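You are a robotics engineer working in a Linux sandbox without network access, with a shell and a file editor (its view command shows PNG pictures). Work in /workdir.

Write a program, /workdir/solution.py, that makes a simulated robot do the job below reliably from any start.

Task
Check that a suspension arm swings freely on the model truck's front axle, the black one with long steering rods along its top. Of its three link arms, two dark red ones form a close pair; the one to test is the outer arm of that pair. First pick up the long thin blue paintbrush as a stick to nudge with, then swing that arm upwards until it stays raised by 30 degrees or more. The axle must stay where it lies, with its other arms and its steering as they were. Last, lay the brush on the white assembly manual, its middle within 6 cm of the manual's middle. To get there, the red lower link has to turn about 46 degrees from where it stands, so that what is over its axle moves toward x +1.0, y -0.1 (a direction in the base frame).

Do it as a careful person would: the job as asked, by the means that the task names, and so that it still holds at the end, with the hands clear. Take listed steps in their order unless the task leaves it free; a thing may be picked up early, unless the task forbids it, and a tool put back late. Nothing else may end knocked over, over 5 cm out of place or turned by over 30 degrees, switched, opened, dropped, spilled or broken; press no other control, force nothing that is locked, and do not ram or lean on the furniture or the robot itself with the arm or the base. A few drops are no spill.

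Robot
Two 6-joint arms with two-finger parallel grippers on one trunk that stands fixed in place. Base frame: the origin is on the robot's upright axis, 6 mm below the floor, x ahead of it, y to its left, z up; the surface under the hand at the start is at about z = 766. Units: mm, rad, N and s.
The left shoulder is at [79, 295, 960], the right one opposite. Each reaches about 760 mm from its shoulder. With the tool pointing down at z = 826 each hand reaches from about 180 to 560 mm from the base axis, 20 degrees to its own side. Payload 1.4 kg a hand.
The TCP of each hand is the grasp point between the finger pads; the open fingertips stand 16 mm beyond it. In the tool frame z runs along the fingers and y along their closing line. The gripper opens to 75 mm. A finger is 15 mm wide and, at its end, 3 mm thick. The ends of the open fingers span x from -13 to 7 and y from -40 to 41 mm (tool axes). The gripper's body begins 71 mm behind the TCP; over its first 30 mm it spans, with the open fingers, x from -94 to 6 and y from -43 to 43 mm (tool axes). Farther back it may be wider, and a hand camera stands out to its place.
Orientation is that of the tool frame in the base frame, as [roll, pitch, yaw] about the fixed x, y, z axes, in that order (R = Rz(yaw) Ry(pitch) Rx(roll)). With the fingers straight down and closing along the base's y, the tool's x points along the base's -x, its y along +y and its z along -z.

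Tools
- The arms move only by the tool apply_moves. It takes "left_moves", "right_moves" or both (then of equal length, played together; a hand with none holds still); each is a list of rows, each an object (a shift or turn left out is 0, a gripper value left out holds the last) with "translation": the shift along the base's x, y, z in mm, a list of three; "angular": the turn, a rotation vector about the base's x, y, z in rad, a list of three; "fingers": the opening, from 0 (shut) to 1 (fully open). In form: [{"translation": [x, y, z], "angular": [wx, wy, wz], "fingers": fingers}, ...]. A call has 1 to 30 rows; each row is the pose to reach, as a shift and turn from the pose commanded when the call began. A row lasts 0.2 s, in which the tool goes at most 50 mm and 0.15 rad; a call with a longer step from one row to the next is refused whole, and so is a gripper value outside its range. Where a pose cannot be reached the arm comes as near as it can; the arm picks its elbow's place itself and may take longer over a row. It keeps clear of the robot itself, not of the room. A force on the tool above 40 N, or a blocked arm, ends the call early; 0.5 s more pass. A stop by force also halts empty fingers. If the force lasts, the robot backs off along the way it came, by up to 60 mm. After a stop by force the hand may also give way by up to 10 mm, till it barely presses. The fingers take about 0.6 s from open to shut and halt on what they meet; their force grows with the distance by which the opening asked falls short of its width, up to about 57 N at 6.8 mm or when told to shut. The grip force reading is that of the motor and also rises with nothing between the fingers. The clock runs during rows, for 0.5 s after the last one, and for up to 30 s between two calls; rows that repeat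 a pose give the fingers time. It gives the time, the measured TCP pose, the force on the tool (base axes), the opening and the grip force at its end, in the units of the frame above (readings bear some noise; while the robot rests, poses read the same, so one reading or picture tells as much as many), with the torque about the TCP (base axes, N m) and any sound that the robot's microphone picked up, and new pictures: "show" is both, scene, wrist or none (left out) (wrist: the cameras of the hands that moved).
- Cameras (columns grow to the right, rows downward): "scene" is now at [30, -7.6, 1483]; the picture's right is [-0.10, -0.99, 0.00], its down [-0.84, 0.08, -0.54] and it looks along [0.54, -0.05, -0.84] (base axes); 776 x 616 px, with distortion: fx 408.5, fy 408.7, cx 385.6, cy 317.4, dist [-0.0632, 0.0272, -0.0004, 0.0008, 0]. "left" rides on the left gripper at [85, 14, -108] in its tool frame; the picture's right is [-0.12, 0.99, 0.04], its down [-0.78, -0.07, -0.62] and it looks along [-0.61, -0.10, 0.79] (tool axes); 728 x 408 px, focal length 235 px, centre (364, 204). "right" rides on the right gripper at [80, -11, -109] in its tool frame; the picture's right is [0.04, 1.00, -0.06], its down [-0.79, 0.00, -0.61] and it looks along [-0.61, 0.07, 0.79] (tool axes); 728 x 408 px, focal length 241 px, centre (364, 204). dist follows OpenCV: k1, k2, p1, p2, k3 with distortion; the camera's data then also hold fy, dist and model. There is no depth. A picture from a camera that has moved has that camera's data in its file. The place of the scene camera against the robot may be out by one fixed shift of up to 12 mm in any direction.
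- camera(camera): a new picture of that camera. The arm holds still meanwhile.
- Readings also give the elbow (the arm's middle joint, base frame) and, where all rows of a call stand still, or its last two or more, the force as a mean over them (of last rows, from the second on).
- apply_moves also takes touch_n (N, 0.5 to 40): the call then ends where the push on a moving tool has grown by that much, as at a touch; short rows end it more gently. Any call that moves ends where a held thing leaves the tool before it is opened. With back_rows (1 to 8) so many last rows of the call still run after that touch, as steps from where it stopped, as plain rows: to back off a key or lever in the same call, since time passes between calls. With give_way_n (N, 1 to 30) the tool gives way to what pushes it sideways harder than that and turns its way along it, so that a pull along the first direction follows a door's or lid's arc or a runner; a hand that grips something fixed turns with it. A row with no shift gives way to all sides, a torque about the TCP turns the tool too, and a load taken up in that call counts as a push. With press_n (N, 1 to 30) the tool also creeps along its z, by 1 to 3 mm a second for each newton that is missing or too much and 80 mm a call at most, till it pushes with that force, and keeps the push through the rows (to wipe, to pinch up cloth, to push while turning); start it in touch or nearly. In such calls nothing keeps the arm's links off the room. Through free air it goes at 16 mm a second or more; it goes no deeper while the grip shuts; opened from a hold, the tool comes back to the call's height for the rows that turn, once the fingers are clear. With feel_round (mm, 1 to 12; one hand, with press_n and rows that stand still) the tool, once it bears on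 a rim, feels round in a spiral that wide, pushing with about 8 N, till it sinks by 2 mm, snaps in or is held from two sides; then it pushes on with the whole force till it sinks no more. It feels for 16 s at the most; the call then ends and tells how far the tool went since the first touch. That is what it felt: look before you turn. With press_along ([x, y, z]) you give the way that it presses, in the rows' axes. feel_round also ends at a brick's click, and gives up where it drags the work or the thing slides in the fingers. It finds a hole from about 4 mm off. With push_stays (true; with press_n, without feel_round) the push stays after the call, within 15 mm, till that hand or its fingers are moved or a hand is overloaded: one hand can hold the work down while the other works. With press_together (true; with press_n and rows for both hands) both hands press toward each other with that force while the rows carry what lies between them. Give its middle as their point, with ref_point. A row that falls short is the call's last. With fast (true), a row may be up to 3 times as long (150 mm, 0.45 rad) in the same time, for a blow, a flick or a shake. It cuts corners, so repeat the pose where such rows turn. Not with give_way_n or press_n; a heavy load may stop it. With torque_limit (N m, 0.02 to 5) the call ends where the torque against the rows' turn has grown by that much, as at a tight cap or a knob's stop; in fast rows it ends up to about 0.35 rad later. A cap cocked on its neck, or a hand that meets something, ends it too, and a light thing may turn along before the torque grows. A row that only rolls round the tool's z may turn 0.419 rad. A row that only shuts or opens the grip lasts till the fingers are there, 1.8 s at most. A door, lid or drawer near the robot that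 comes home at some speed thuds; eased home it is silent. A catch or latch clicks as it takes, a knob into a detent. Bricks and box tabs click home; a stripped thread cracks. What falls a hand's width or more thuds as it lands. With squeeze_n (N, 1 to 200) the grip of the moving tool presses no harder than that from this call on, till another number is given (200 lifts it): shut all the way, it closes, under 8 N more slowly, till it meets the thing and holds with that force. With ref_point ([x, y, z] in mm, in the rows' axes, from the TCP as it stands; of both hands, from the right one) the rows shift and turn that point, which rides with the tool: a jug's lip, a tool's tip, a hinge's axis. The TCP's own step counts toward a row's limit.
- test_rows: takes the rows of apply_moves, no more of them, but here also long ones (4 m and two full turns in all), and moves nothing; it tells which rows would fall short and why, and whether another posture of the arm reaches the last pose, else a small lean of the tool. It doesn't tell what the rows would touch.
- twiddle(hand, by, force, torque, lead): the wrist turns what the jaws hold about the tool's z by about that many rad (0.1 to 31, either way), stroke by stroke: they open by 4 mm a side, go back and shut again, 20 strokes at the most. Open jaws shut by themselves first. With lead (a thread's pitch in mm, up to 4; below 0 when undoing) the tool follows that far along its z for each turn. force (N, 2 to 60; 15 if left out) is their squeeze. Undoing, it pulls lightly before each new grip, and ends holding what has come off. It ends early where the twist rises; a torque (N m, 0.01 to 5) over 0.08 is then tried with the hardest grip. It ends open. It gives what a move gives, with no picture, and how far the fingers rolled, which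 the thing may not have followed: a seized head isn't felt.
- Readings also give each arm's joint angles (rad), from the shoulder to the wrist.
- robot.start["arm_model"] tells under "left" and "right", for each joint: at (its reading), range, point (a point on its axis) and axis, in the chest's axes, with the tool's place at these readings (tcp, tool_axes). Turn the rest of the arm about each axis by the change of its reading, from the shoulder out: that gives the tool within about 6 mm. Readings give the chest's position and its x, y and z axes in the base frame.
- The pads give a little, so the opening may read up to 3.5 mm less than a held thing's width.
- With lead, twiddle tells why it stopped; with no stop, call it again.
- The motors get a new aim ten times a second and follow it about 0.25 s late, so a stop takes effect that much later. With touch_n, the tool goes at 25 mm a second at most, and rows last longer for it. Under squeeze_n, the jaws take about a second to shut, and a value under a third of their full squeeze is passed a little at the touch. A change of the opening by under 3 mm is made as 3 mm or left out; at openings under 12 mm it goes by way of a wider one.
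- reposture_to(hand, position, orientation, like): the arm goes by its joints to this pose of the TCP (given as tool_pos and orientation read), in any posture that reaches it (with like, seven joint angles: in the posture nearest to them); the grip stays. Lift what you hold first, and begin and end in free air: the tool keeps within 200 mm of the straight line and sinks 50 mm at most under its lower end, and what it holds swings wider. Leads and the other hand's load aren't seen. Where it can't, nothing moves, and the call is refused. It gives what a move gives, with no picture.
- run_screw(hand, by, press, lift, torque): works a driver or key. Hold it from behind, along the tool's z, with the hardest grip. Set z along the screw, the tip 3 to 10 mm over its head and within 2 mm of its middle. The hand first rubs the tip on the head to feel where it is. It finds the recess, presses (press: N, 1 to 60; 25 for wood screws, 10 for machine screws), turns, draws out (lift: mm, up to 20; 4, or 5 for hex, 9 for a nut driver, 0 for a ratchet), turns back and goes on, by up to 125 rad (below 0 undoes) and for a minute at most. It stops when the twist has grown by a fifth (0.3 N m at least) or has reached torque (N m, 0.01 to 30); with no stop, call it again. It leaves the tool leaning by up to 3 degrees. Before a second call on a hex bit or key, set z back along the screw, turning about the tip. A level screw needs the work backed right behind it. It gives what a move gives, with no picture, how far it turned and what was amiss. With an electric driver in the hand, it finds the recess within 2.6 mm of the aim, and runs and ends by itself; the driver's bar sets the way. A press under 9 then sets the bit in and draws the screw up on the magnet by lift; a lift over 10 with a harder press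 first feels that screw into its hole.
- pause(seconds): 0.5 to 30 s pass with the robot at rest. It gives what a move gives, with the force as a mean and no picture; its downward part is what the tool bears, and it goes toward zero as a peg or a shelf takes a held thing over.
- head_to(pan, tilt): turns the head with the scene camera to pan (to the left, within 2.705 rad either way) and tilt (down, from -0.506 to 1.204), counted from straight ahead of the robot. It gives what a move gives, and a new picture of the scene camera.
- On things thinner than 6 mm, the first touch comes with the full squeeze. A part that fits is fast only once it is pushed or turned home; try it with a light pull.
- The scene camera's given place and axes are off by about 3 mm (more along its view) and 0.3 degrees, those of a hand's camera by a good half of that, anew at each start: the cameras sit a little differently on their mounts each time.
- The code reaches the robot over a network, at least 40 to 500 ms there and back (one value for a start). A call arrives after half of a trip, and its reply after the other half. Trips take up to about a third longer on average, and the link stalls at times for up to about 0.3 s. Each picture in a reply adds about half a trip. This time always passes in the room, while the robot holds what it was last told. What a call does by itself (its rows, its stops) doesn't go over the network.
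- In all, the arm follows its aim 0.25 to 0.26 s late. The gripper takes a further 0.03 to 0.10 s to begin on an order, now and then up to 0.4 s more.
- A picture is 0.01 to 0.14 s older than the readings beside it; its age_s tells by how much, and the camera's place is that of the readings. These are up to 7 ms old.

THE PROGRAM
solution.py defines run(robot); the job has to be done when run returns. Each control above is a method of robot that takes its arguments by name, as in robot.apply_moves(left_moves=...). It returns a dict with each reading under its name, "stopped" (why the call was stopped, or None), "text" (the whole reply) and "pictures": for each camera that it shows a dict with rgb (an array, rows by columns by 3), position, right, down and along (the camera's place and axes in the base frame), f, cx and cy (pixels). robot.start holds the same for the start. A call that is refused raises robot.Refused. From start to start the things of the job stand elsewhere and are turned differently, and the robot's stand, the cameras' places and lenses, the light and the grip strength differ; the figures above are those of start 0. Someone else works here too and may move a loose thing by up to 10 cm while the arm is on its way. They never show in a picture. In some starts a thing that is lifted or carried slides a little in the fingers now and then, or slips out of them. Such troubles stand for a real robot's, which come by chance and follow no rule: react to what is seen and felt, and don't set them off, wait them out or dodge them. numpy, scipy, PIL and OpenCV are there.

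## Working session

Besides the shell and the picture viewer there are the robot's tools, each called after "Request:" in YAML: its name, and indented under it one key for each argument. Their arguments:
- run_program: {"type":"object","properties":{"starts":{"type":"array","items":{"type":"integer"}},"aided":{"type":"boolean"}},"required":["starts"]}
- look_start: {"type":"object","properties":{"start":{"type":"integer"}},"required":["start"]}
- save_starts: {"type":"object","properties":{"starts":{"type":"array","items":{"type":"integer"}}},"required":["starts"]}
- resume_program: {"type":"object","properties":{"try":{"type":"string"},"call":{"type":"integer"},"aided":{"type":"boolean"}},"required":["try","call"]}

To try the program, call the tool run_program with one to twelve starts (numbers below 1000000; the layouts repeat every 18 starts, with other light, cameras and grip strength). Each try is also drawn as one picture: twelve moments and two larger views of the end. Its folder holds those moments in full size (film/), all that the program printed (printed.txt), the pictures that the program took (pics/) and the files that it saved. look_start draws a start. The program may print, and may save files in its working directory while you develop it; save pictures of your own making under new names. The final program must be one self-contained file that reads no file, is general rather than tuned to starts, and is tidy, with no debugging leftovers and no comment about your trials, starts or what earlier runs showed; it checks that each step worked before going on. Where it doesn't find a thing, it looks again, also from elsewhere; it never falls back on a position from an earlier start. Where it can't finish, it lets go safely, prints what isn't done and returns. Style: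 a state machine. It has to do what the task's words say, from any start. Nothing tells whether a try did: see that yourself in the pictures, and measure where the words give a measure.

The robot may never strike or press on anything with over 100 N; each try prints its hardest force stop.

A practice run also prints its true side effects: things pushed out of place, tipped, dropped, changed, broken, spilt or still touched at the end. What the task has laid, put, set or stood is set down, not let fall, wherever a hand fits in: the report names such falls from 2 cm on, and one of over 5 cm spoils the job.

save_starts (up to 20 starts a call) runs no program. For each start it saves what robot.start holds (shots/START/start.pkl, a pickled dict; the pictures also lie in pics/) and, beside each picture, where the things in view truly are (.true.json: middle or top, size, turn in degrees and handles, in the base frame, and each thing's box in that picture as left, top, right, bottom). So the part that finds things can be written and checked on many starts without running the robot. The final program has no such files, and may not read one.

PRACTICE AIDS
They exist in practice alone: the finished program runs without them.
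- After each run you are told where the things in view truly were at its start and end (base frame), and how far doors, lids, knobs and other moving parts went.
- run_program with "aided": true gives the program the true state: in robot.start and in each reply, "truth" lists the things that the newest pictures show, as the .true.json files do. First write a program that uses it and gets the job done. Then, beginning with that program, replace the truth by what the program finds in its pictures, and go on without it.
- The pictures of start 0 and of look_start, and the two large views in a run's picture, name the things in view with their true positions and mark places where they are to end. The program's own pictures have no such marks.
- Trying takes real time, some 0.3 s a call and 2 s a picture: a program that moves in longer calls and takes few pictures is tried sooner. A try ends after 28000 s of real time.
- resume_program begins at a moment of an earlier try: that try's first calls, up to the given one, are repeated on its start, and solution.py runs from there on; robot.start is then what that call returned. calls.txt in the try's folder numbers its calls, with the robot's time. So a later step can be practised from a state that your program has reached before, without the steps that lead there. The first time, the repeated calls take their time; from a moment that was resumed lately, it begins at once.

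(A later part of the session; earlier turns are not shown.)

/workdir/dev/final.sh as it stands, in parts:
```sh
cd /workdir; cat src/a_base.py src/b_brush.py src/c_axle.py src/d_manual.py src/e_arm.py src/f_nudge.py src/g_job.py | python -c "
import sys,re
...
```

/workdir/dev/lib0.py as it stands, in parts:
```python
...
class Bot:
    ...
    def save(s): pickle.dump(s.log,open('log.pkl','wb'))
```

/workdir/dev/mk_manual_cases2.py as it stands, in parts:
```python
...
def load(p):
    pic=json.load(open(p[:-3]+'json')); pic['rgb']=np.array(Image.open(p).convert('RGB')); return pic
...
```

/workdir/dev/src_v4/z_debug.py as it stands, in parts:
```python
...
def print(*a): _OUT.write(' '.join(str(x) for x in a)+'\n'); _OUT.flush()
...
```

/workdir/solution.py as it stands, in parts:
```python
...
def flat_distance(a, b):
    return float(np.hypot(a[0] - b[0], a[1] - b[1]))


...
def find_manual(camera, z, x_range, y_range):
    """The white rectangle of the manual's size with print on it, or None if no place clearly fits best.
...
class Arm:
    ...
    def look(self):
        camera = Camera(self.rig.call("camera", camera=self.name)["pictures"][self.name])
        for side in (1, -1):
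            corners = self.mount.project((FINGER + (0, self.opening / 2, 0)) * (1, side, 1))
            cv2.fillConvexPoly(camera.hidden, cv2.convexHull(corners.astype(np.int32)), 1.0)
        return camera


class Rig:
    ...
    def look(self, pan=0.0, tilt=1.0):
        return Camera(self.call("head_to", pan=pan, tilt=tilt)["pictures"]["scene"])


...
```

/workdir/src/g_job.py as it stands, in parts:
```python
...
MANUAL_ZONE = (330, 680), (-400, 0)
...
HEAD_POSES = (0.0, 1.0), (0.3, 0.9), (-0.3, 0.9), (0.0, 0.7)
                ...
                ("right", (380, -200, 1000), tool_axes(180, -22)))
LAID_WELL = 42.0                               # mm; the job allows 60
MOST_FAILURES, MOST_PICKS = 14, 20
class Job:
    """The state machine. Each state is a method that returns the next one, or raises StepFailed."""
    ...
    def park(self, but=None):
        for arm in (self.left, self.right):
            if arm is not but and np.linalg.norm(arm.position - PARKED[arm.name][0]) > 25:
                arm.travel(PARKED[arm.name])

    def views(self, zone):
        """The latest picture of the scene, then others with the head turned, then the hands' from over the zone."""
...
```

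```bash
cd /workdir; d=$(ls -d runs/05*_start1050 | tail -1); echo $d; cut -c1-190 $d/out.txt | sed 's/ L .*//' | head -70
```

```text
runs/053_start1050
   #1 pic scene
STATE look_round
   #2 pic scene
STATE pick_up right d118 True lean -30 10 op50  brush [ 633.4 -200.8  768.7] -55
   #4 r t 213.8 at [ 621.6 -193.4  844.5] err [-6.9  1.6 -6.6] [ 0.2  1.4 -0.4] F [6.6, 2.5, -1.7] w 49.7 0.2 B [627.0, -204.0, 766.0] yaw -57.0 z [759.0, 773.0]
   #5 pic right
STATE pick_up right d118 True lean -15 20 op50  brush [ 641.1 -211.7  768.7] -60
   #7 r t 221.9 at [ 636.  -208.   851.6] err [ 0.2 -0.1  1.4] [-0.2 -0.2 -0.2] F [4.9, 0.4, 1.3] w 49.7 0.0 B [627.0, -204.0, 766.0] yaw -57.0 z [759.0, 773.0]
   #8 pic right
   #9 r t 224.0 at [ 636.1 -208.7  815.9] err [1.8 0.1 7.7] [ 0.  -0.8  0.1] F [0.8, 0.6, 2.0] w 49.7 0.0 B [627.0, -204.0, 766.0] yaw -57.0 z [759.0, 773.0]
   #10 pic right
   #11 r t 226.8 at [ 639.8 -207.7  789.3] err [ 6.2  1.5 21.1] [ 0.4 -2.  -0.2] F [-0.1, 1.1, 6.2] w 49.7 0.1 B [628.0, -206.0, 768.0] yaw -57.0 z [760.0, 775.0]
   #12 pic right
   #13 r t 228.9 at [ 634.4 -208.5  814.7] err [-5.4 -0.8 -2.6] [0.2 0.8 0.1] F [0.1, -0.7, -2.6] w 49.7 0.1 B [622.0, -210.0, 766.0] yaw -59.0 z [759.0, 772.0]
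   #14 r t 230.1 at [ 626.9 -213.4  813.1] err [ 0.3 -0.8  4.9] [-0.1 -0.3 -0.3] F [6.7, 0.0, -0.8] w 49.7 0.0 B [622.0, -210.0, 766.0] yaw -59.0 z [759.0, 772.0]
   #15 pic right
   #16 r t 233.1 at [ 636.8 -210.6  789.8] err [ 7.2  0.8 21.6] [ 0.5 -2.3 -0.5] F [-3.0, -0.3, 5.4] w 49.7 0.0 B [626.0, -211.0, 767.0] yaw -60.0 z [760.0, 775.0]
   #17 pic right
   #18 r t 235.1 at [ 631.1 -211.4  809.8] err [-5.7 -0.8 -8. ] [-0.   1.2 -0.1] F [-0.4, -0.1, -3.0] w 49.7 0.0 B [614.0, -215.0, 765.0] yaw -61.0 z [755.0, 775.0]
   #19 r t 236.3 at [ 622.2 -215.3  809.7] err [-0.2 -0.8  1.5] [-0.   0.   0.2] F [8.3, 1.2, -1.2] w 49.7 0.0 B [614.0, -215.0, 765.0] yaw -61.0 z [755.0, 775.0]
   #20 pic right
   #21 r t 239.0 at [ 628.3 -216.5  789.2] err [ 8.7  1.4 21. ] [ 0.7 -2.3 -0.4] F [-1.1, 0.8, 6.1] w 49.7 0.1 B [620.0, -214.0, 766.0] yaw -59.0 z [760.0, 773.0]
   #22 pic right
   #23 r t 240.7 at [ 631.5 -216.4  790.8] err [3.2 0.1 9.6] [ 0.3 -0.8 -0.2] F [-1.4, 0.6, 2.5] w 49.7 0.0 B [623.0, -215.0, 766.0] yaw -59.0 z [759.0, 774.0]
pick_up: the fingers have not caught the brush
STATE recover
   #26 r t 246.2 at [ 626.8 -216.3  812.5] err [-4.8 -0.2 -6.3] [-0.   1.1 -0.1] F [-2.8, -0.1, -3.4] w 18.0 0.1 B [630.0, -210.0, 765.0] yaw -68.0 z [754.0, 776.0]
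STATE look_round
   #27 r t 251.1 at [ 270.8 -473.4  984.3] err [ 0.8 -3.4  4.3] [-0.5 -0.5 -0.6] F [3.3, -2.3, 1.2] w 18.0 0.1 B [630.0, -210.0, 765.0] yaw -68.0 z [754.0, 776.0]
   #28 pic scene
STATE pick_up right d118 False lean -15 -20 op50  brush [ 636.5 -207.7  768.6] -66
   #30 r t 265.9 at [ 640.  -224.8  854.5] err [-0.8 -0.5  4.5] [ 0.4 -0.3 -0.2] F [5.7, 0.8, 1.6] w 49.9 0.1 B [630.0, -210.0, 765.0] yaw -68.0 z [754.0, 776.0]
   #31 pic right
   #32 r t 267.9 at [ 633.  -242.1  803. ] err [-1.7  2.6 -5. ] [-0.1  0.4  0.2] F [7.8, -0.4, -1.1] w 49.9 0.0 B [630.0, -210.0, 765.0] yaw -68.0 z [754.0, 776.0]
   #33 pic right
   #34 r t 270.7 at [ 641.6 -249.1  785.1] err [ 4.1  2.  17.1] [ 0.8 -1.5 -0.1] F [-2.2, 1.5, 4.9] w 49.9 0.1 B [634.0, -210.0, 766.0] yaw -67.0 z [756.0, 776.0]
   #35 pic right
pick_up: the hand's camera does not find the brush
STATE recover
   #36 r t 272.8 at [ 637.3 -250.9  808.4] err [ -4.3  -1.8 -10.4] [-0.   0.8 -0. ] F [-0.7, -0.1, -1.5] w 49.9 0.1 B [617.0, -216.0, 766.0] yaw -62.0 z [760.0, 773.0]
STATE look_round
   #37 r t 279.6 at [ 272.7 -474.7  983. ] err [ 2.7 -4.7  3. ] [-0.6 -0.5 -0.1] F [3.2, -1.1, 0.3] w 49.9 0.1 B [617.0, -216.0, 766.0] yaw -62.0 z [760.0, 773.0]
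   #38 pic scene
STATE pick_up right d100 True lean -30 10 op50  brush [ 624.2 -212.9  768.6] -62
   #40 r t 291.7 at [ 605.3 -190.6  843.3] err [-6.2  0.1 -7.5] [-0.2  1.5 -0.2] F [5.2, 1.6, 0.3] w 49.9 0.1 B [617.0, -216.0, 766.0] yaw -62.0 z [760.0, 773.0]
   #41 pic right
   #42 r t 293.6 at [ 613.1 -200.3  805.8] err [-6.3  1.7 -3. ] [-0.2  0.9  0.5] F [-4.8, -1.2, 0.3] w 49.9 0.1 B [617.0, -216.0, 766.0] yaw -62.0 z [760.0, 773.0]
   #43 pic right
   #44 r t 296.2 at [ 619.8 -203.5  784.5] err [ 0.9  2.1 15.7] [-0.3 -0.7  0.2] F [4.0, 3.1, 7.8] w 49.9 0.5 B [617.0, -217.0, 766.0] yaw -60.0 z [760.0, 773.0]
   #45 pic right
   #46 r t 298.1 at [ 619.9 -203.   785.5] err [0.1 0.5 9. ] [ 0. -0.  0.] F [-0.5, 0.7, 3.6] w 49.9 0.1 B [618.0, -217.0, 766.0] yaw -60.0 z [760.0, 773.0]
   #48 r t 302.1 at [ 623.5 -202.5  820.8] err [-1.  -0.3 -3.1] [-0.1  0.4 -0.3] F [-2.4, 0.9, -2.6] w 6.4 50.3 B [627.0, -214.0, 802.0] yaw -65.0 z [796.0, 808.0]
STATE put_down
   #50 r t 314.1 at [ 578.  -130.6  818.9] err [-0.2 -0.3 -1.4] [-0.3 -0.6 -0.5] F [-9.3, -2.1, -0.2] w 6.4 51.4 B [583.0, -118.0, 803.0] yaw 82.0 z [797.0, 810.0]
   #51 r t 316.6 at [ 576.1 -130.   781. ] err [-2.1  0.3  8.7] [ 0.3 -0.1  0.3] F [5.5, 1.2, 4.9] w 6.4 50.7 B [581.0, -118.0, 766.0] yaw 83.0 z [760.0, 772.0]
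   #52 r t 317.8 at [ 576.1 -130.2  782. ] err [ 0.  -0.2  0. ] [-0. -0. -0.] F [7.4, 1.6, 2.3] w 6.4 50.7 B [581.0, -118.0, 766.0] yaw 83.0 z [760.0, 772.0]
   #54 r t 321.4 at [ 573.3 -131.3  838.4] err [-3.2 -1.4 -2. ] [-0.2  0.5 -0.1] F [-1.4, 0.7, -2.5] w 24.4 0.1 B [580.0, -118.0, 766.0] yaw 83.0 z [760.0, 773.0]
STATE look_round
   #55 r t 327.0 at [ 270.8 -473.4  982.7] err [ 0.8 -3.4  2.7] [-0.3 -0.1 -0.1] F [3.8, -0.4, 0.5] w 24.4 0.1 B [580.0, -118.0, 766.0] yaw 83.0 z [760.0, 773.0]
   #56 pic scene
LAID 3.9669580829777
```

```bash
cd /workdir; python - <<'E'
import pickle,numpy as np
from PIL import Image
L=pickle.load(open('runs/053_start1050/log.pkl','rb'))
for i,(c,a,r) in enumerate(L):
    for t in r.get('truth') or []:
        if t['name']=='spare servo' and i>24 and i<40: print(i,t['centre'],t['yaw'])
        if t['name']=='assembly manual' and 8<i<20: print(i,'manual',t['centre'],t['yaw'])
W=Image.new('RGB',(1456,816))
for k,i in enumerate((28,33,35,38)):
    p=list(L[i][2]['pictures'].values())[0]; im=Image.fromarray(np.uint8(p['rgb']))
    if im.size[1]>500: im=im.crop((360,170,620,316)).resize((728,408),Image.BICUBIC)
    W.paste(im,(728*(k%2),408*(k//2)))
W.save('dev/vservo.png')
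E
cat runs/*_start10[0-5][0-9]/printed.txt | grep -o 'lies [0-9]* mm' | awk '{print $2}' | sort -n | tr '\n' ' '
```

```text
9 manual [582.0, -114.0, 758.0] -175.0
10 manual [582.0, -114.0, 758.0] -175.0
11 manual [582.0, -114.0, 758.0] -175.0
12 manual [582.0, -114.0, 758.0] -175.0
13 manual [582.0, -114.0, 758.0] -175.0
14 manual [582.0, -114.0, 758.0] -175.0
15 manual [582.0, -114.0, 758.0] -175.0
16 manual [582.0, -114.0, 758.0] -175.0
17 manual [582.0, -114.0, 758.0] -175.0
18 manual [582.0, -114.0, 758.0] -175.0
19 manual [582.0, -114.0, 758.0] -175.0
25 [640.0, -292.0, 775.0] -59.0
26 [640.0, -292.0, 775.0] -59.0
30 [640.0, -292.0, 775.0] -59.0
31 [640.0, -292.0, 775.0] -59.0
32 [640.0, -292.0, 775.0] -59.0
33 [640.0, -292.0, 775.0] -59.0
34 [640.0, -292.0, 775.0] -59.0
35 [640.0, -292.0, 775.0] -59.0
36 [640.0, -292.0, 775.0] -59.0
2 3 3 4 5 6 6 7 7 8 8 8 8 9 9 9 9 10 10 10 12 12 12 12 13 13 14 14 14 14 15 15 15 15 15 16 16 16 17 18 18 19 20 20 20 21 21 21 24 25 28 28 
```

View /workdir/dev/vservo.png

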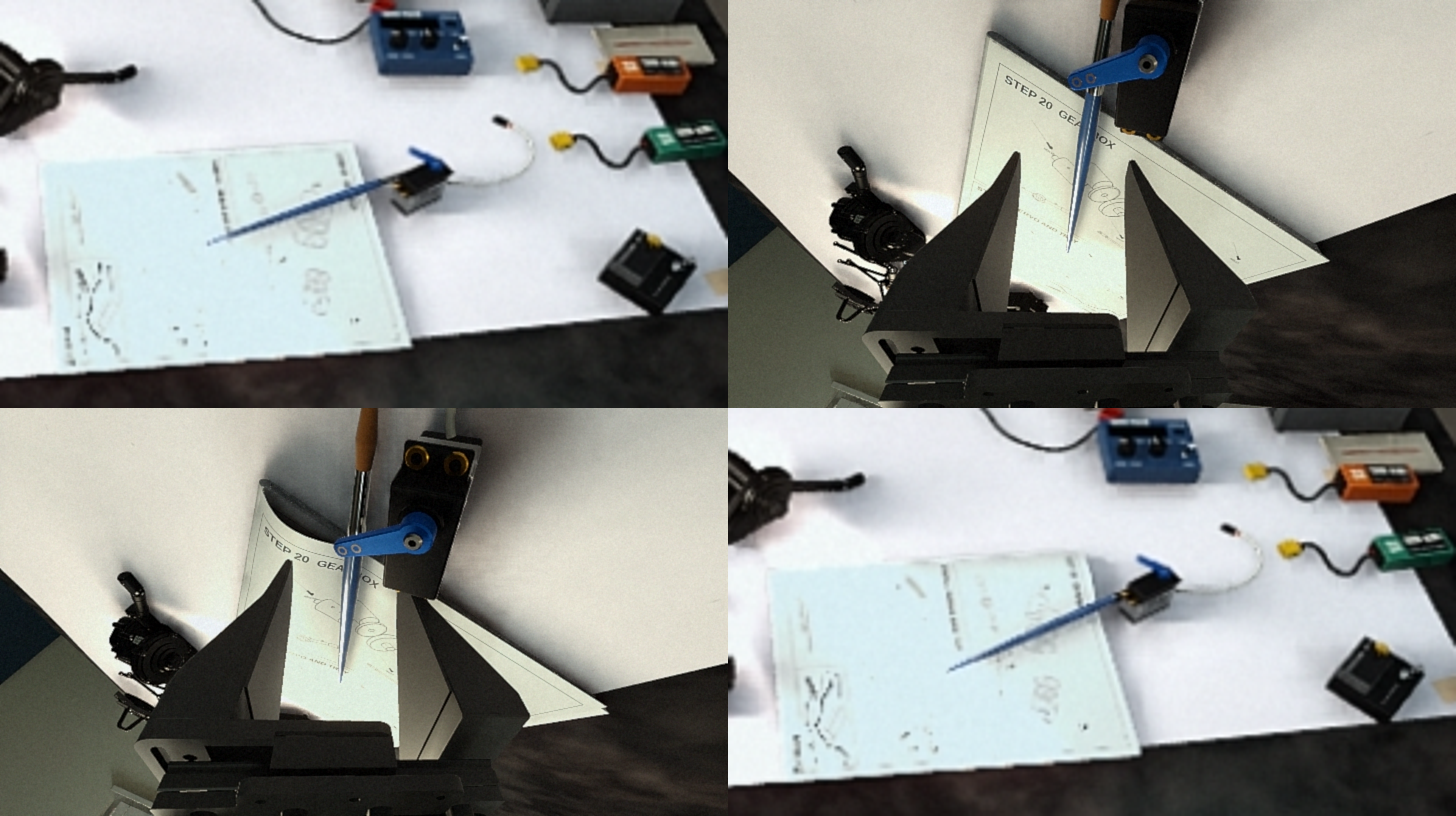

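```bash
cd /workdir; cp dev/src_v4/g_job.py src/g_job.py; python - <<'E'
import sys
sys.path.insert(0,'dev'); from ed import sub
sub('g_job.py',('LAID_WELL = 42.0','LAID_WELL = 46.0'))
E
bash dev/final.sh; diff dev/final_v4.py solution.py; cp solution.py dev/final_v5.py; rm -rf dev/src_v5; cp -r src dev/src_v5
cat > dev/y_views.py <<'E'

def run(robot):
    j=Job(robot); j.park(); j.scene=j.rig.look(*HEAD_POSES[0])
    for c in j.views(MANUAL_ZONE):
        m=find_manual(c,768.7,*MANUAL_ZONE)
        print('VIEW',c.position,'hidden %.2f'%c.hidden.mean(),'manual',m and round(flat_distance(m.middle,TRUTH['assembly manual']['centre'])))
E
bash dev/mk.sh src/f_nudge.py src/g_job.py dev/y_views.py
```

```text
used once: []
lines 1453 long []
[]
74a75
>         self.hidden = np.zeros(self.rgb.shape[:2], np.float32)         # 1 where the hand's own fingers are in the way
514c515,519
<     """The white rectangle of the manual's size with print on it, or None if no place clearly fits best."""
---
>     """The white rectangle of the manual's size with print on it, or None if no place clearly fits best.
> 
>     The paper may look lighter or darker than the mat or only differ in tint, so an edge of either sign and
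>     in any colour counts, if it runs along the whole side.
>     """
520c525,526
<     layers = cv2.GaussianBlur(np.dstack([np.log(grey + 20), 2 * ink - 6 * dark]), (0, 0), 0.6)
---
>     layers = cv2.GaussianBlur(np.dstack([np.log(camera.rgb + 20), 2 * ink - 6 * dark]), (0, 0), 0.85)
>     clear = np.pad(1 - camera.hidden[1:-1, 1:-1], 1)
529,531c535,536
<         light, page = np.moveaxis(camera.sample(points, layers), -1, 0)
<         in_view = camera.sees(points)
<         score = ndimage.uniform_filter(page * in_view, size - 4)
---
>         seen, in_view = camera.sample(points, layers), camera.sample(points, clear)
>         score = ndimage.uniform_filter(seen[..., 3] * in_view, size - 4)
533c538
<             rise = np.clip(np.gradient(light, axis=axis) / 0.02, -1, 1) * in_view
---
>             rise = np.clip(np.gradient(seen[..., :3], axis=axis) / 0.02, -1, 1) * in_view[..., None]
534a540
>             edge = ndimage.maximum_filter1d((rise ** 2).max(axis=2), 5, axis=axis)
536d541
<                 edge = ndimage.maximum_filter1d(side * rise, 5, axis=axis)
543c548
<     if scores[best] < 0.45 or scores[best] - rival < 0.085:
---
>     if scores[best] < 0.4 or scores[best] - rival < 0.12:
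551a557,558
> FINGER = np.array([[8, -1, 18], [-13, -1, 18], [8, 5, 18],         # a wedge round a finger; y counts from its pad
>                    [8, -1, -62], [4, 38, -62], [-40, -1, -55]])
753c760,764
<         return Camera(self.rig.call("camera", camera=self.name)["pictures"][self.name])
---
>         camera = Camera(self.rig.call("camera", camera=self.name)["pictures"][self.name])
>         for side in (1, -1):
>             corners = self.mount.project((FINGER + (0, self.opening / 2, 0)) * (1, side, 1))
>             cv2.fillConvexPoly(camera.hidden, cv2.convexHull(corners.astype(np.int32)), 1.0)
>         return camera
1184c1195
< LAID_WELL = 42.0                               # mm; the job allows 60
---
> LAID_WELL = 46.0                               # mm; the job allows 60
```

Request:
run_program:
  starts: [1050,240,36]
  aided: true

```text
start 1050: the program ran to its end; ended at 54 s after 18 calls; force stops 0; side effects: none; picture: runs/054_start1050/film.png
truly, at the start (base frame, mm): grease brush middle [351.0, 73.0, 760.0], turned 26.0 degrees; red lower link middle [446.0, 369.0, 764.0], turned to -0.8 degrees (shut 0.0, open 53.0); assembly manual middle [582.0, -114.0, 758.0], turned -175.0 degrees; red upper link middle [453.0, 345.0, 773.0], turned to -0.6 degrees (shut 0.0, open 55.0); front lower link middle [459.0, 309.0, 770.0], turned to -0.6 degrees (shut 0.0, open 45.0); steering wheel middle [489.0, -591.0, 903.0], turned to -0.0 degrees (shut 0.0, open 35.0); receiver box middle [555.0, -470.0, 782.0], turned -44.0 degrees; drag link middle [525.0, 316.0, 805.0], turned to 0.4 degrees (shut 0.0, open -70.0); tie rod middle [526.0, 335.0, 800.0], turned to -0.0 degrees (shut 0.0, open 33.0); front axle middle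 [514.0, 335.0, 774.0], turned 97.0 degrees; right steering knuckle middle [509.0, 421.0, 777.0], turned to 0.0 degrees (shut 0.0, open 32.0); radio transmitter middle [536.0, -610.0, 863.0], turned -144.0 degrees; left steering knuckle middle [529.0, 250.0, 777.0], turned to 0.0 degrees (shut 0.0, open 32.0); servo horn middle [649.0, -295.0, 798.0], turned to 25.0 degrees (shut 0.0, open 90.0); servo lead middle [497.0, 176.0, 760.0]; spare servo middle [640.0, -292.0, 775.0], turned -59.0 degrees
truly, at the end (base frame, mm): grease brush middle [351.0, 73.0, 760.0], turned 26.0 degrees; red lower link middle [446.0, 369.0, 764.0], turned to -0.8 degrees (shut 0.0, open 53.0); assembly manual middle [582.0, -114.0, 758.0], turned -175.0 degrees; steering wheel middle [489.0, -591.0, 903.0], turned to -0.0 degrees (shut 0.0, open 35.0); red upper link middle [453.0, 345.0, 773.0], turned to -0.6 degrees (shut 0.0, open 55.0); throttle trigger middle [516.0, -625.0, 858.0], turned to -0.0 degrees (shut 0.0, open 22.0); right steering knuckle middle [509.0, 421.0, 777.0], turned to 0.0 degrees (shut 0.0, open 32.0); front lower link middle [459.0, 309.0, 770.0], turned to -0.6 degrees (shut 0.0, open 45.0); radio transmitter middle [536.0, -610.0, 863.0], turned -144.0 degrees; tool case middle [497.0, 602.0, 765.0], turned -94.0 degrees; tool case lid middle [496.0, 600.0, 761.0], turned to 0.2 degrees (shut 0.0, open 100.0); hex bit middle [521.0, 549.0, 769.0], turned 86.0 degrees; hex bit middle [521.0, 560.0, 769.0], turned 86.0 degrees; tie rod middle [526.0, 335.0, 800.0], turned to -0.0 degrees (shut 0.0, open 33.0); hex bit middle [520.0, 572.0, 769.0], turned 86.0 degrees; drag link middle [525.0, 316.0, 805.0], turned to 0.4 degrees (shut 0.0, open -70.0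)
truly, parts that move: red lower link turns from 0 (shut) to 53 (open) degrees: -0.8 at the start, -0.8 to -0.8 on the way, -0.8 at the end; red upper link turns from 0 (shut) to 55 (open) degrees: -0.6 at the start, -0.6 to -0.6 on the way, -0.6 at the end; front lower link turns from 0 (shut) to 45 (open) degrees: -0.6 at the start, -0.6 to -0.6 on the way, -0.6 at the end; steering wheel turns from 0 (shut) to 35 (open) degrees: -0 at the start, -0 to -0 on the way, -0 at the end; drag link turns from 0 (shut) to -70 (open) degrees: 0.4 at the start, 0.4 to 0.4 on the way, 0.4 at the end; tie rod turns from 0 (shut) to 33 (open) degrees: -0 at the start, -0 to -0 on the way, -0 at the end; right steering knuckle turns from 0 (shut) to 32 (open) degrees: 0 at the start, 0 to 0 on the way, 0 at the end; left steering knuckle turns from 0 (shut) to 32 (open) degrees: 0 at the start, 0 to 0 on the way, 0 at the end

start 240: the program ran to its end; ended at 52 s after 18 calls; force stops 0; side effects: none; picture: runs/054_start240/film.png
truly, at the start (base frame, mm): grease brush middle [351.0, 73.0, 760.0], turned 26.0 degrees; red lower link middle [446.0, 369.0, 764.0], turned to -0.8 degrees (shut 0.0, open 53.0); assembly manual middle [582.0, -114.0, 758.0], turned -175.0 degrees; red upper link middle [453.0, 345.0, 773.0], turned to -0.6 degrees (shut 0.0, open 55.0); front lower link middle [459.0, 309.0, 770.0], turned to -0.6 degrees (shut 0.0, open 45.0); drag link middle [525.0, 316.0, 805.0], turned to 0.4 degrees (shut 0.0, open -70.0); tie rod middle [526.0, 335.0, 800.0], turned to -0.0 degrees (shut 0.0, open 33.0); front axle middle [514.0, 335.0, 774.0], turned 97.0 degrees; right steering knuckle middle [509.0, 421.0, 777.0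], turned to 0.0 degrees (shut 0.0, open 32.0); servo plug middle [493.0, 234.0, 760.0], turned -9.0 degrees; left steering knuckle middle [529.0, 250.0, 777.0], turned to 0.0 degrees (shut 0.0, open 32.0); link bracket middle [492.0, 95.0, 761.0], turned 6.0 degrees; servo lead middle [497.0, 176.0, 760.0]; loop strap length middle [555.0, 123.0, 812.0], turned to -0.0 degrees (shut 0.0, open 75.0); loop strap length middle [552.0, 128.0, 807.0], turned to -0.0 degrees (shut 0.0, open 75.0); loop strap length middle [550.0, 130.0, 798.0], turned to -0.1 degrees (shut 0.0, open 75.0)
truly, at the end (base frame, mm): grease brush middle [351.0, 73.0, 760.0], turned 26.0 degrees; red lower link middle [446.0, 369.0, 764.0], turned to -0.8 degrees (shut 0.0, open 53.0); assembly manual middle [582.0, -114.0, 758.0], turned -175.0 degrees; steering wheel middle [489.0, -591.0, 903.0], turned to -0.0 degrees (shut 0.0, open 35.0); red upper link middle [453.0, 345.0, 773.0], turned to -0.6 degrees (shut 0.0, open 55.0); throttle trigger middle [516.0, -625.0, 858.0], turned to -0.0 degrees (shut 0.0, open 22.0); right steering knuckle middle [509.0, 421.0, 777.0], turned to 0.0 degrees (shut 0.0, open 32.0); radio transmitter middle [536.0, -610.0, 863.0], turned -144.0 degrees; front lower link middle [459.0, 309.0, 770.0], turned to -0.6 degrees (shut 0.0, open 45.0); tool case middle [497.0, 602.0, 765.0], turned -94.0 degrees; tool case lid middle [496.0, 600.0, 761.0], turned to 0.2 degrees (shut 0.0, open 100.0); hex bit middle [521.0, 549.0, 769.0], turned 86.0 degrees; hex bit middle [521.0, 560.0, 769.0], turned 86.0 degrees; tie rod middle [526.0, 335.0, 800.0], turned to -0.0 degrees (shut 0.0, open 33.0); hex bit middle [520.0, 572.0, 769.0], turned 86.0 degrees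; drag link middle [525.0, 316.0, 805.0], turned to 0.4 degrees (shut 0.0, open -70.0)
truly, parts that move: red lower link turns from 0 (shut) to 53 (open) degrees: -0.8 at the start, -0.8 to -0.8 on the way, -0.8 at the end; red upper link turns from 0 (shut) to 55 (open) degrees: -0.6 at the start, -0.6 to -0.6 on the way, -0.6 at the end; front lower link turns from 0 (shut) to 45 (open) degrees: -0.6 at the start, -0.6 to -0.6 on the way, -0.6 at the end; drag link turns from 0 (shut) to -70 (open) degrees: 0.4 at the start, 0.4 to 0.4 on the way, 0.4 at the end; tie rod turns from 0 (shut) to 33 (open) degrees: -0 at the start, -0 to -0 on the way, -0 at the end; right steering knuckle turns from 0 (shut) to 32 (open) degrees: 0 at the start, 0 to 0 on the way, 0 at the end; left steering knuckle turns from 0 (shut) to 32 (open) degrees: 0 at the start, 0 to 0 on the way, 0 at the end; loop strap length turns from 0 (shut) to 75 (open) degrees: -0 at the start, -0 to -0 on the way, -0 at the end

start 36: the program ran to its end; ended at 51 s after 18 calls; force stops 0; side effects: none; picture: runs/054_start36/film.png
truly, at the start (base frame, mm): grease brush middle [238.0, -121.0, 771.0], turned -77.0 degrees; red lower link middle [504.0, 266.0, 774.0], turned to -0.8 degrees (shut 0.0, open 53.0); assembly manual middle [487.0, -194.0, 769.0], turned -97.0 degrees; link bracket middle [495.0, -40.0, 771.0], turned 5.0 degrees; manual page middle [487.0, -194.0, 772.0], its own corners [[362.0, -71.0, 773.0], [336.0, -284.0, 772.0], [612.0, -318.0, 772.0], [638.0, -104.0, 773.0]], 100% lying open; front lower link middle [503.0, 204.0, 781.0], turned to -0.6 degrees (shut 0.0, open 45.0); red upper link middle [505.0, 241.0, 784.0], turned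 to -0.6 degrees (shut 0.0, open 55.0); drag link middle [569.0, 197.0, 815.0], turned to 0.4 degrees (shut 0.0, open -70.0); loop strap length middle [557.0, 2.0, 823.0], turned to -0.0 degrees (shut 0.0, open 75.0); loop strap length middle [555.0, 8.0, 818.0], turned to -0.0 degrees (shut 0.0, open 75.0); tie rod middle [574.0, 215.0, 810.0], turned to -0.0 degrees (shut 0.0, open 33.0); loop strap length middle [553.0, 11.0, 809.0], turned to -0.1 degrees (shut 0.0, open 75.0); loop strap length middle [552.0, 11.0, 798.0], turned to -0.1 degrees (shut 0.0, open 75.0); front axle middle [562.0, 218.0, 784.0], turned 84.0 degrees; left steering knuckle middle [559.0, 132.0, 787.0], turned to 0.0 degrees (shut 0.0, open 32.0); loop strap length middle [551.0, 11.0, 786.0], turned to -0.0 degrees (shut 0.0, open 75.0)
truly, at the end (base frame, mm): grease brush middle [238.0, -121.0, 771.0], turned -77.0 degrees; red lower link middle [504.0, 266.0, 774.0], turned to -0.8 degrees (shut 0.0, open 53.0); assembly manual middle [487.0, -194.0, 769.0], turned -97.0 degrees; radio transmitter middle [409.0, -702.0, 874.0], turned -66.0 degrees; receiver box middle [464.0, -559.0, 792.0], turned -69.0 degrees; steering wheel middle [381.0, -744.0, 913.0], turned to -0.0 degrees (shut 0.0, open 35.0); servo horn middle [563.0, -476.0, 809.0], turned to 25.0 degrees (shut 0.0, open 90.0); spare servo middle [554.0, -476.0, 785.0], turned -36.0 degrees; red upper link middle [505.0, 241.0, 784.0], turned to -0.6 degrees (shut 0.0, open 55.0); pack lead middle [566.0, -616.0, 770.0]; right steering knuckle middle [576.0, 303.0, 787.0], turned to 0.0 degrees (shut 0.0, open 32.0); tool case middle [608.0, 431.0, 776.0], turned -99.0 degrees; tool case lid middle [606.0, 428.0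, 772.0], turned to 0.2 degrees (shut 0.0, open 100.0); teal pack's plug middle [586.0, -577.0, 770.0], turned -173.0 degrees; front lower link middle [503.0, 204.0, 781.0], turned to -0.6 degrees (shut 0.0, open 45.0); bit handle middle [619.0, 466.0, 784.0], turned 81.0 degrees
truly, parts that move: red lower link turns from 0 (shut) to 53 (open) degrees: -0.8 at the start, -0.8 to -0.8 on the way, -0.8 at the end; front lower link turns from 0 (shut) to 45 (open) degrees: -0.6 at the start, -0.6 to -0.6 on the way, -0.6 at the end; red upper link turns from 0 (shut) to 55 (open) degrees: -0.6 at the start, -0.6 to -0.6 on the way, -0.6 at the end; drag link turns from 0 (shut) to -70 (open) degrees: 0.4 at the start, 0.4 to 0.4 on the way, 0.4 at the end; loop strap length turns from 0 (shut) to 75 (open) degrees: -0 at the start, -0 to -0 on the way, -0 at the end; loop strap length turns from 0 (shut) to 75 (open) degrees: -0 at the start, -0 to -0 on the way, -0 at the end; tie rod turns from 0 (shut) to 33 (open) degrees: -0 at the start, -0 to -0 on the way, -0 at the end; loop strap length turns from 0 (shut) to 75 (open) degrees: -0.1 at the start, -0.1 to -0.1 on the way, -0.1 at the end
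```

```bash
cd /workdir; for d in $(ls -dt runs/* | head -3); do echo $d; grep VIEW $d/out.txt; done; bash dev/final.sh; cmp solution.py dev/final_v5.py
```

```text
runs/054_start36
VIEW [  30.2    0.1 1482.8] hidden 0.00 manual 10
VIEW [  33.2   24.4 1490.5] hidden 0.00 manual 10
VIEW [  33.2  -24.4 1490.5] hidden 0.00 manual 10
VIEW [  48.1    0.1 1508.3] hidden 0.00 manual 10
VIEW [ 314.  -254.6 1112.1] hidden 0.09 manual 4
VIEW [ 261.5 -202.  1073.8] hidden 0.09 manual 3
VIEW [ 308.  -200.5 1018.8] hidden 0.09 manual None
runs/054_start1050
VIEW [  30.1   -0.  1482.6] hidden 0.00 manual 9
VIEW [  33.2   24.5 1490.6] hidden 0.00 manual 9
VIEW [  33.3  -24.4 1490.6] hidden 0.00 manual 9
VIEW [  48.2    0.1 1508.5] hidden 0.00 manual 10
VIEW [ 323.9 -255.9 1108.8] hidden 0.14 manual 28
VIEW [ 266.1 -206.1 1073.8] hidden 0.14 manual 16
VIEW [ 310.3 -194.  1017.9] hidden 0.14 manual None
runs/054_start240
VIEW [  30.2    0.1 1482.7] hidden 0.00 manual 11
VIEW [  33.2   24.5 1490.5] hidden 0.00 manual 11
VIEW [  33.2  -24.4 1490.5] hidden 0.00 manual 16
VIEW [  48.    -0.2 1508.3] hidden 0.00 manual 14
VIEW [ 315.7 -258.4 1110.3] hidden 0.12 manual 28
VIEW [ 260.7 -210.5 1071.2] hidden 0.12 manual 15
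VIEW [ 314.6 -200.9 1018.7] hidden 0.12 manual None
used once: []
lines 1453 long []
[]
```

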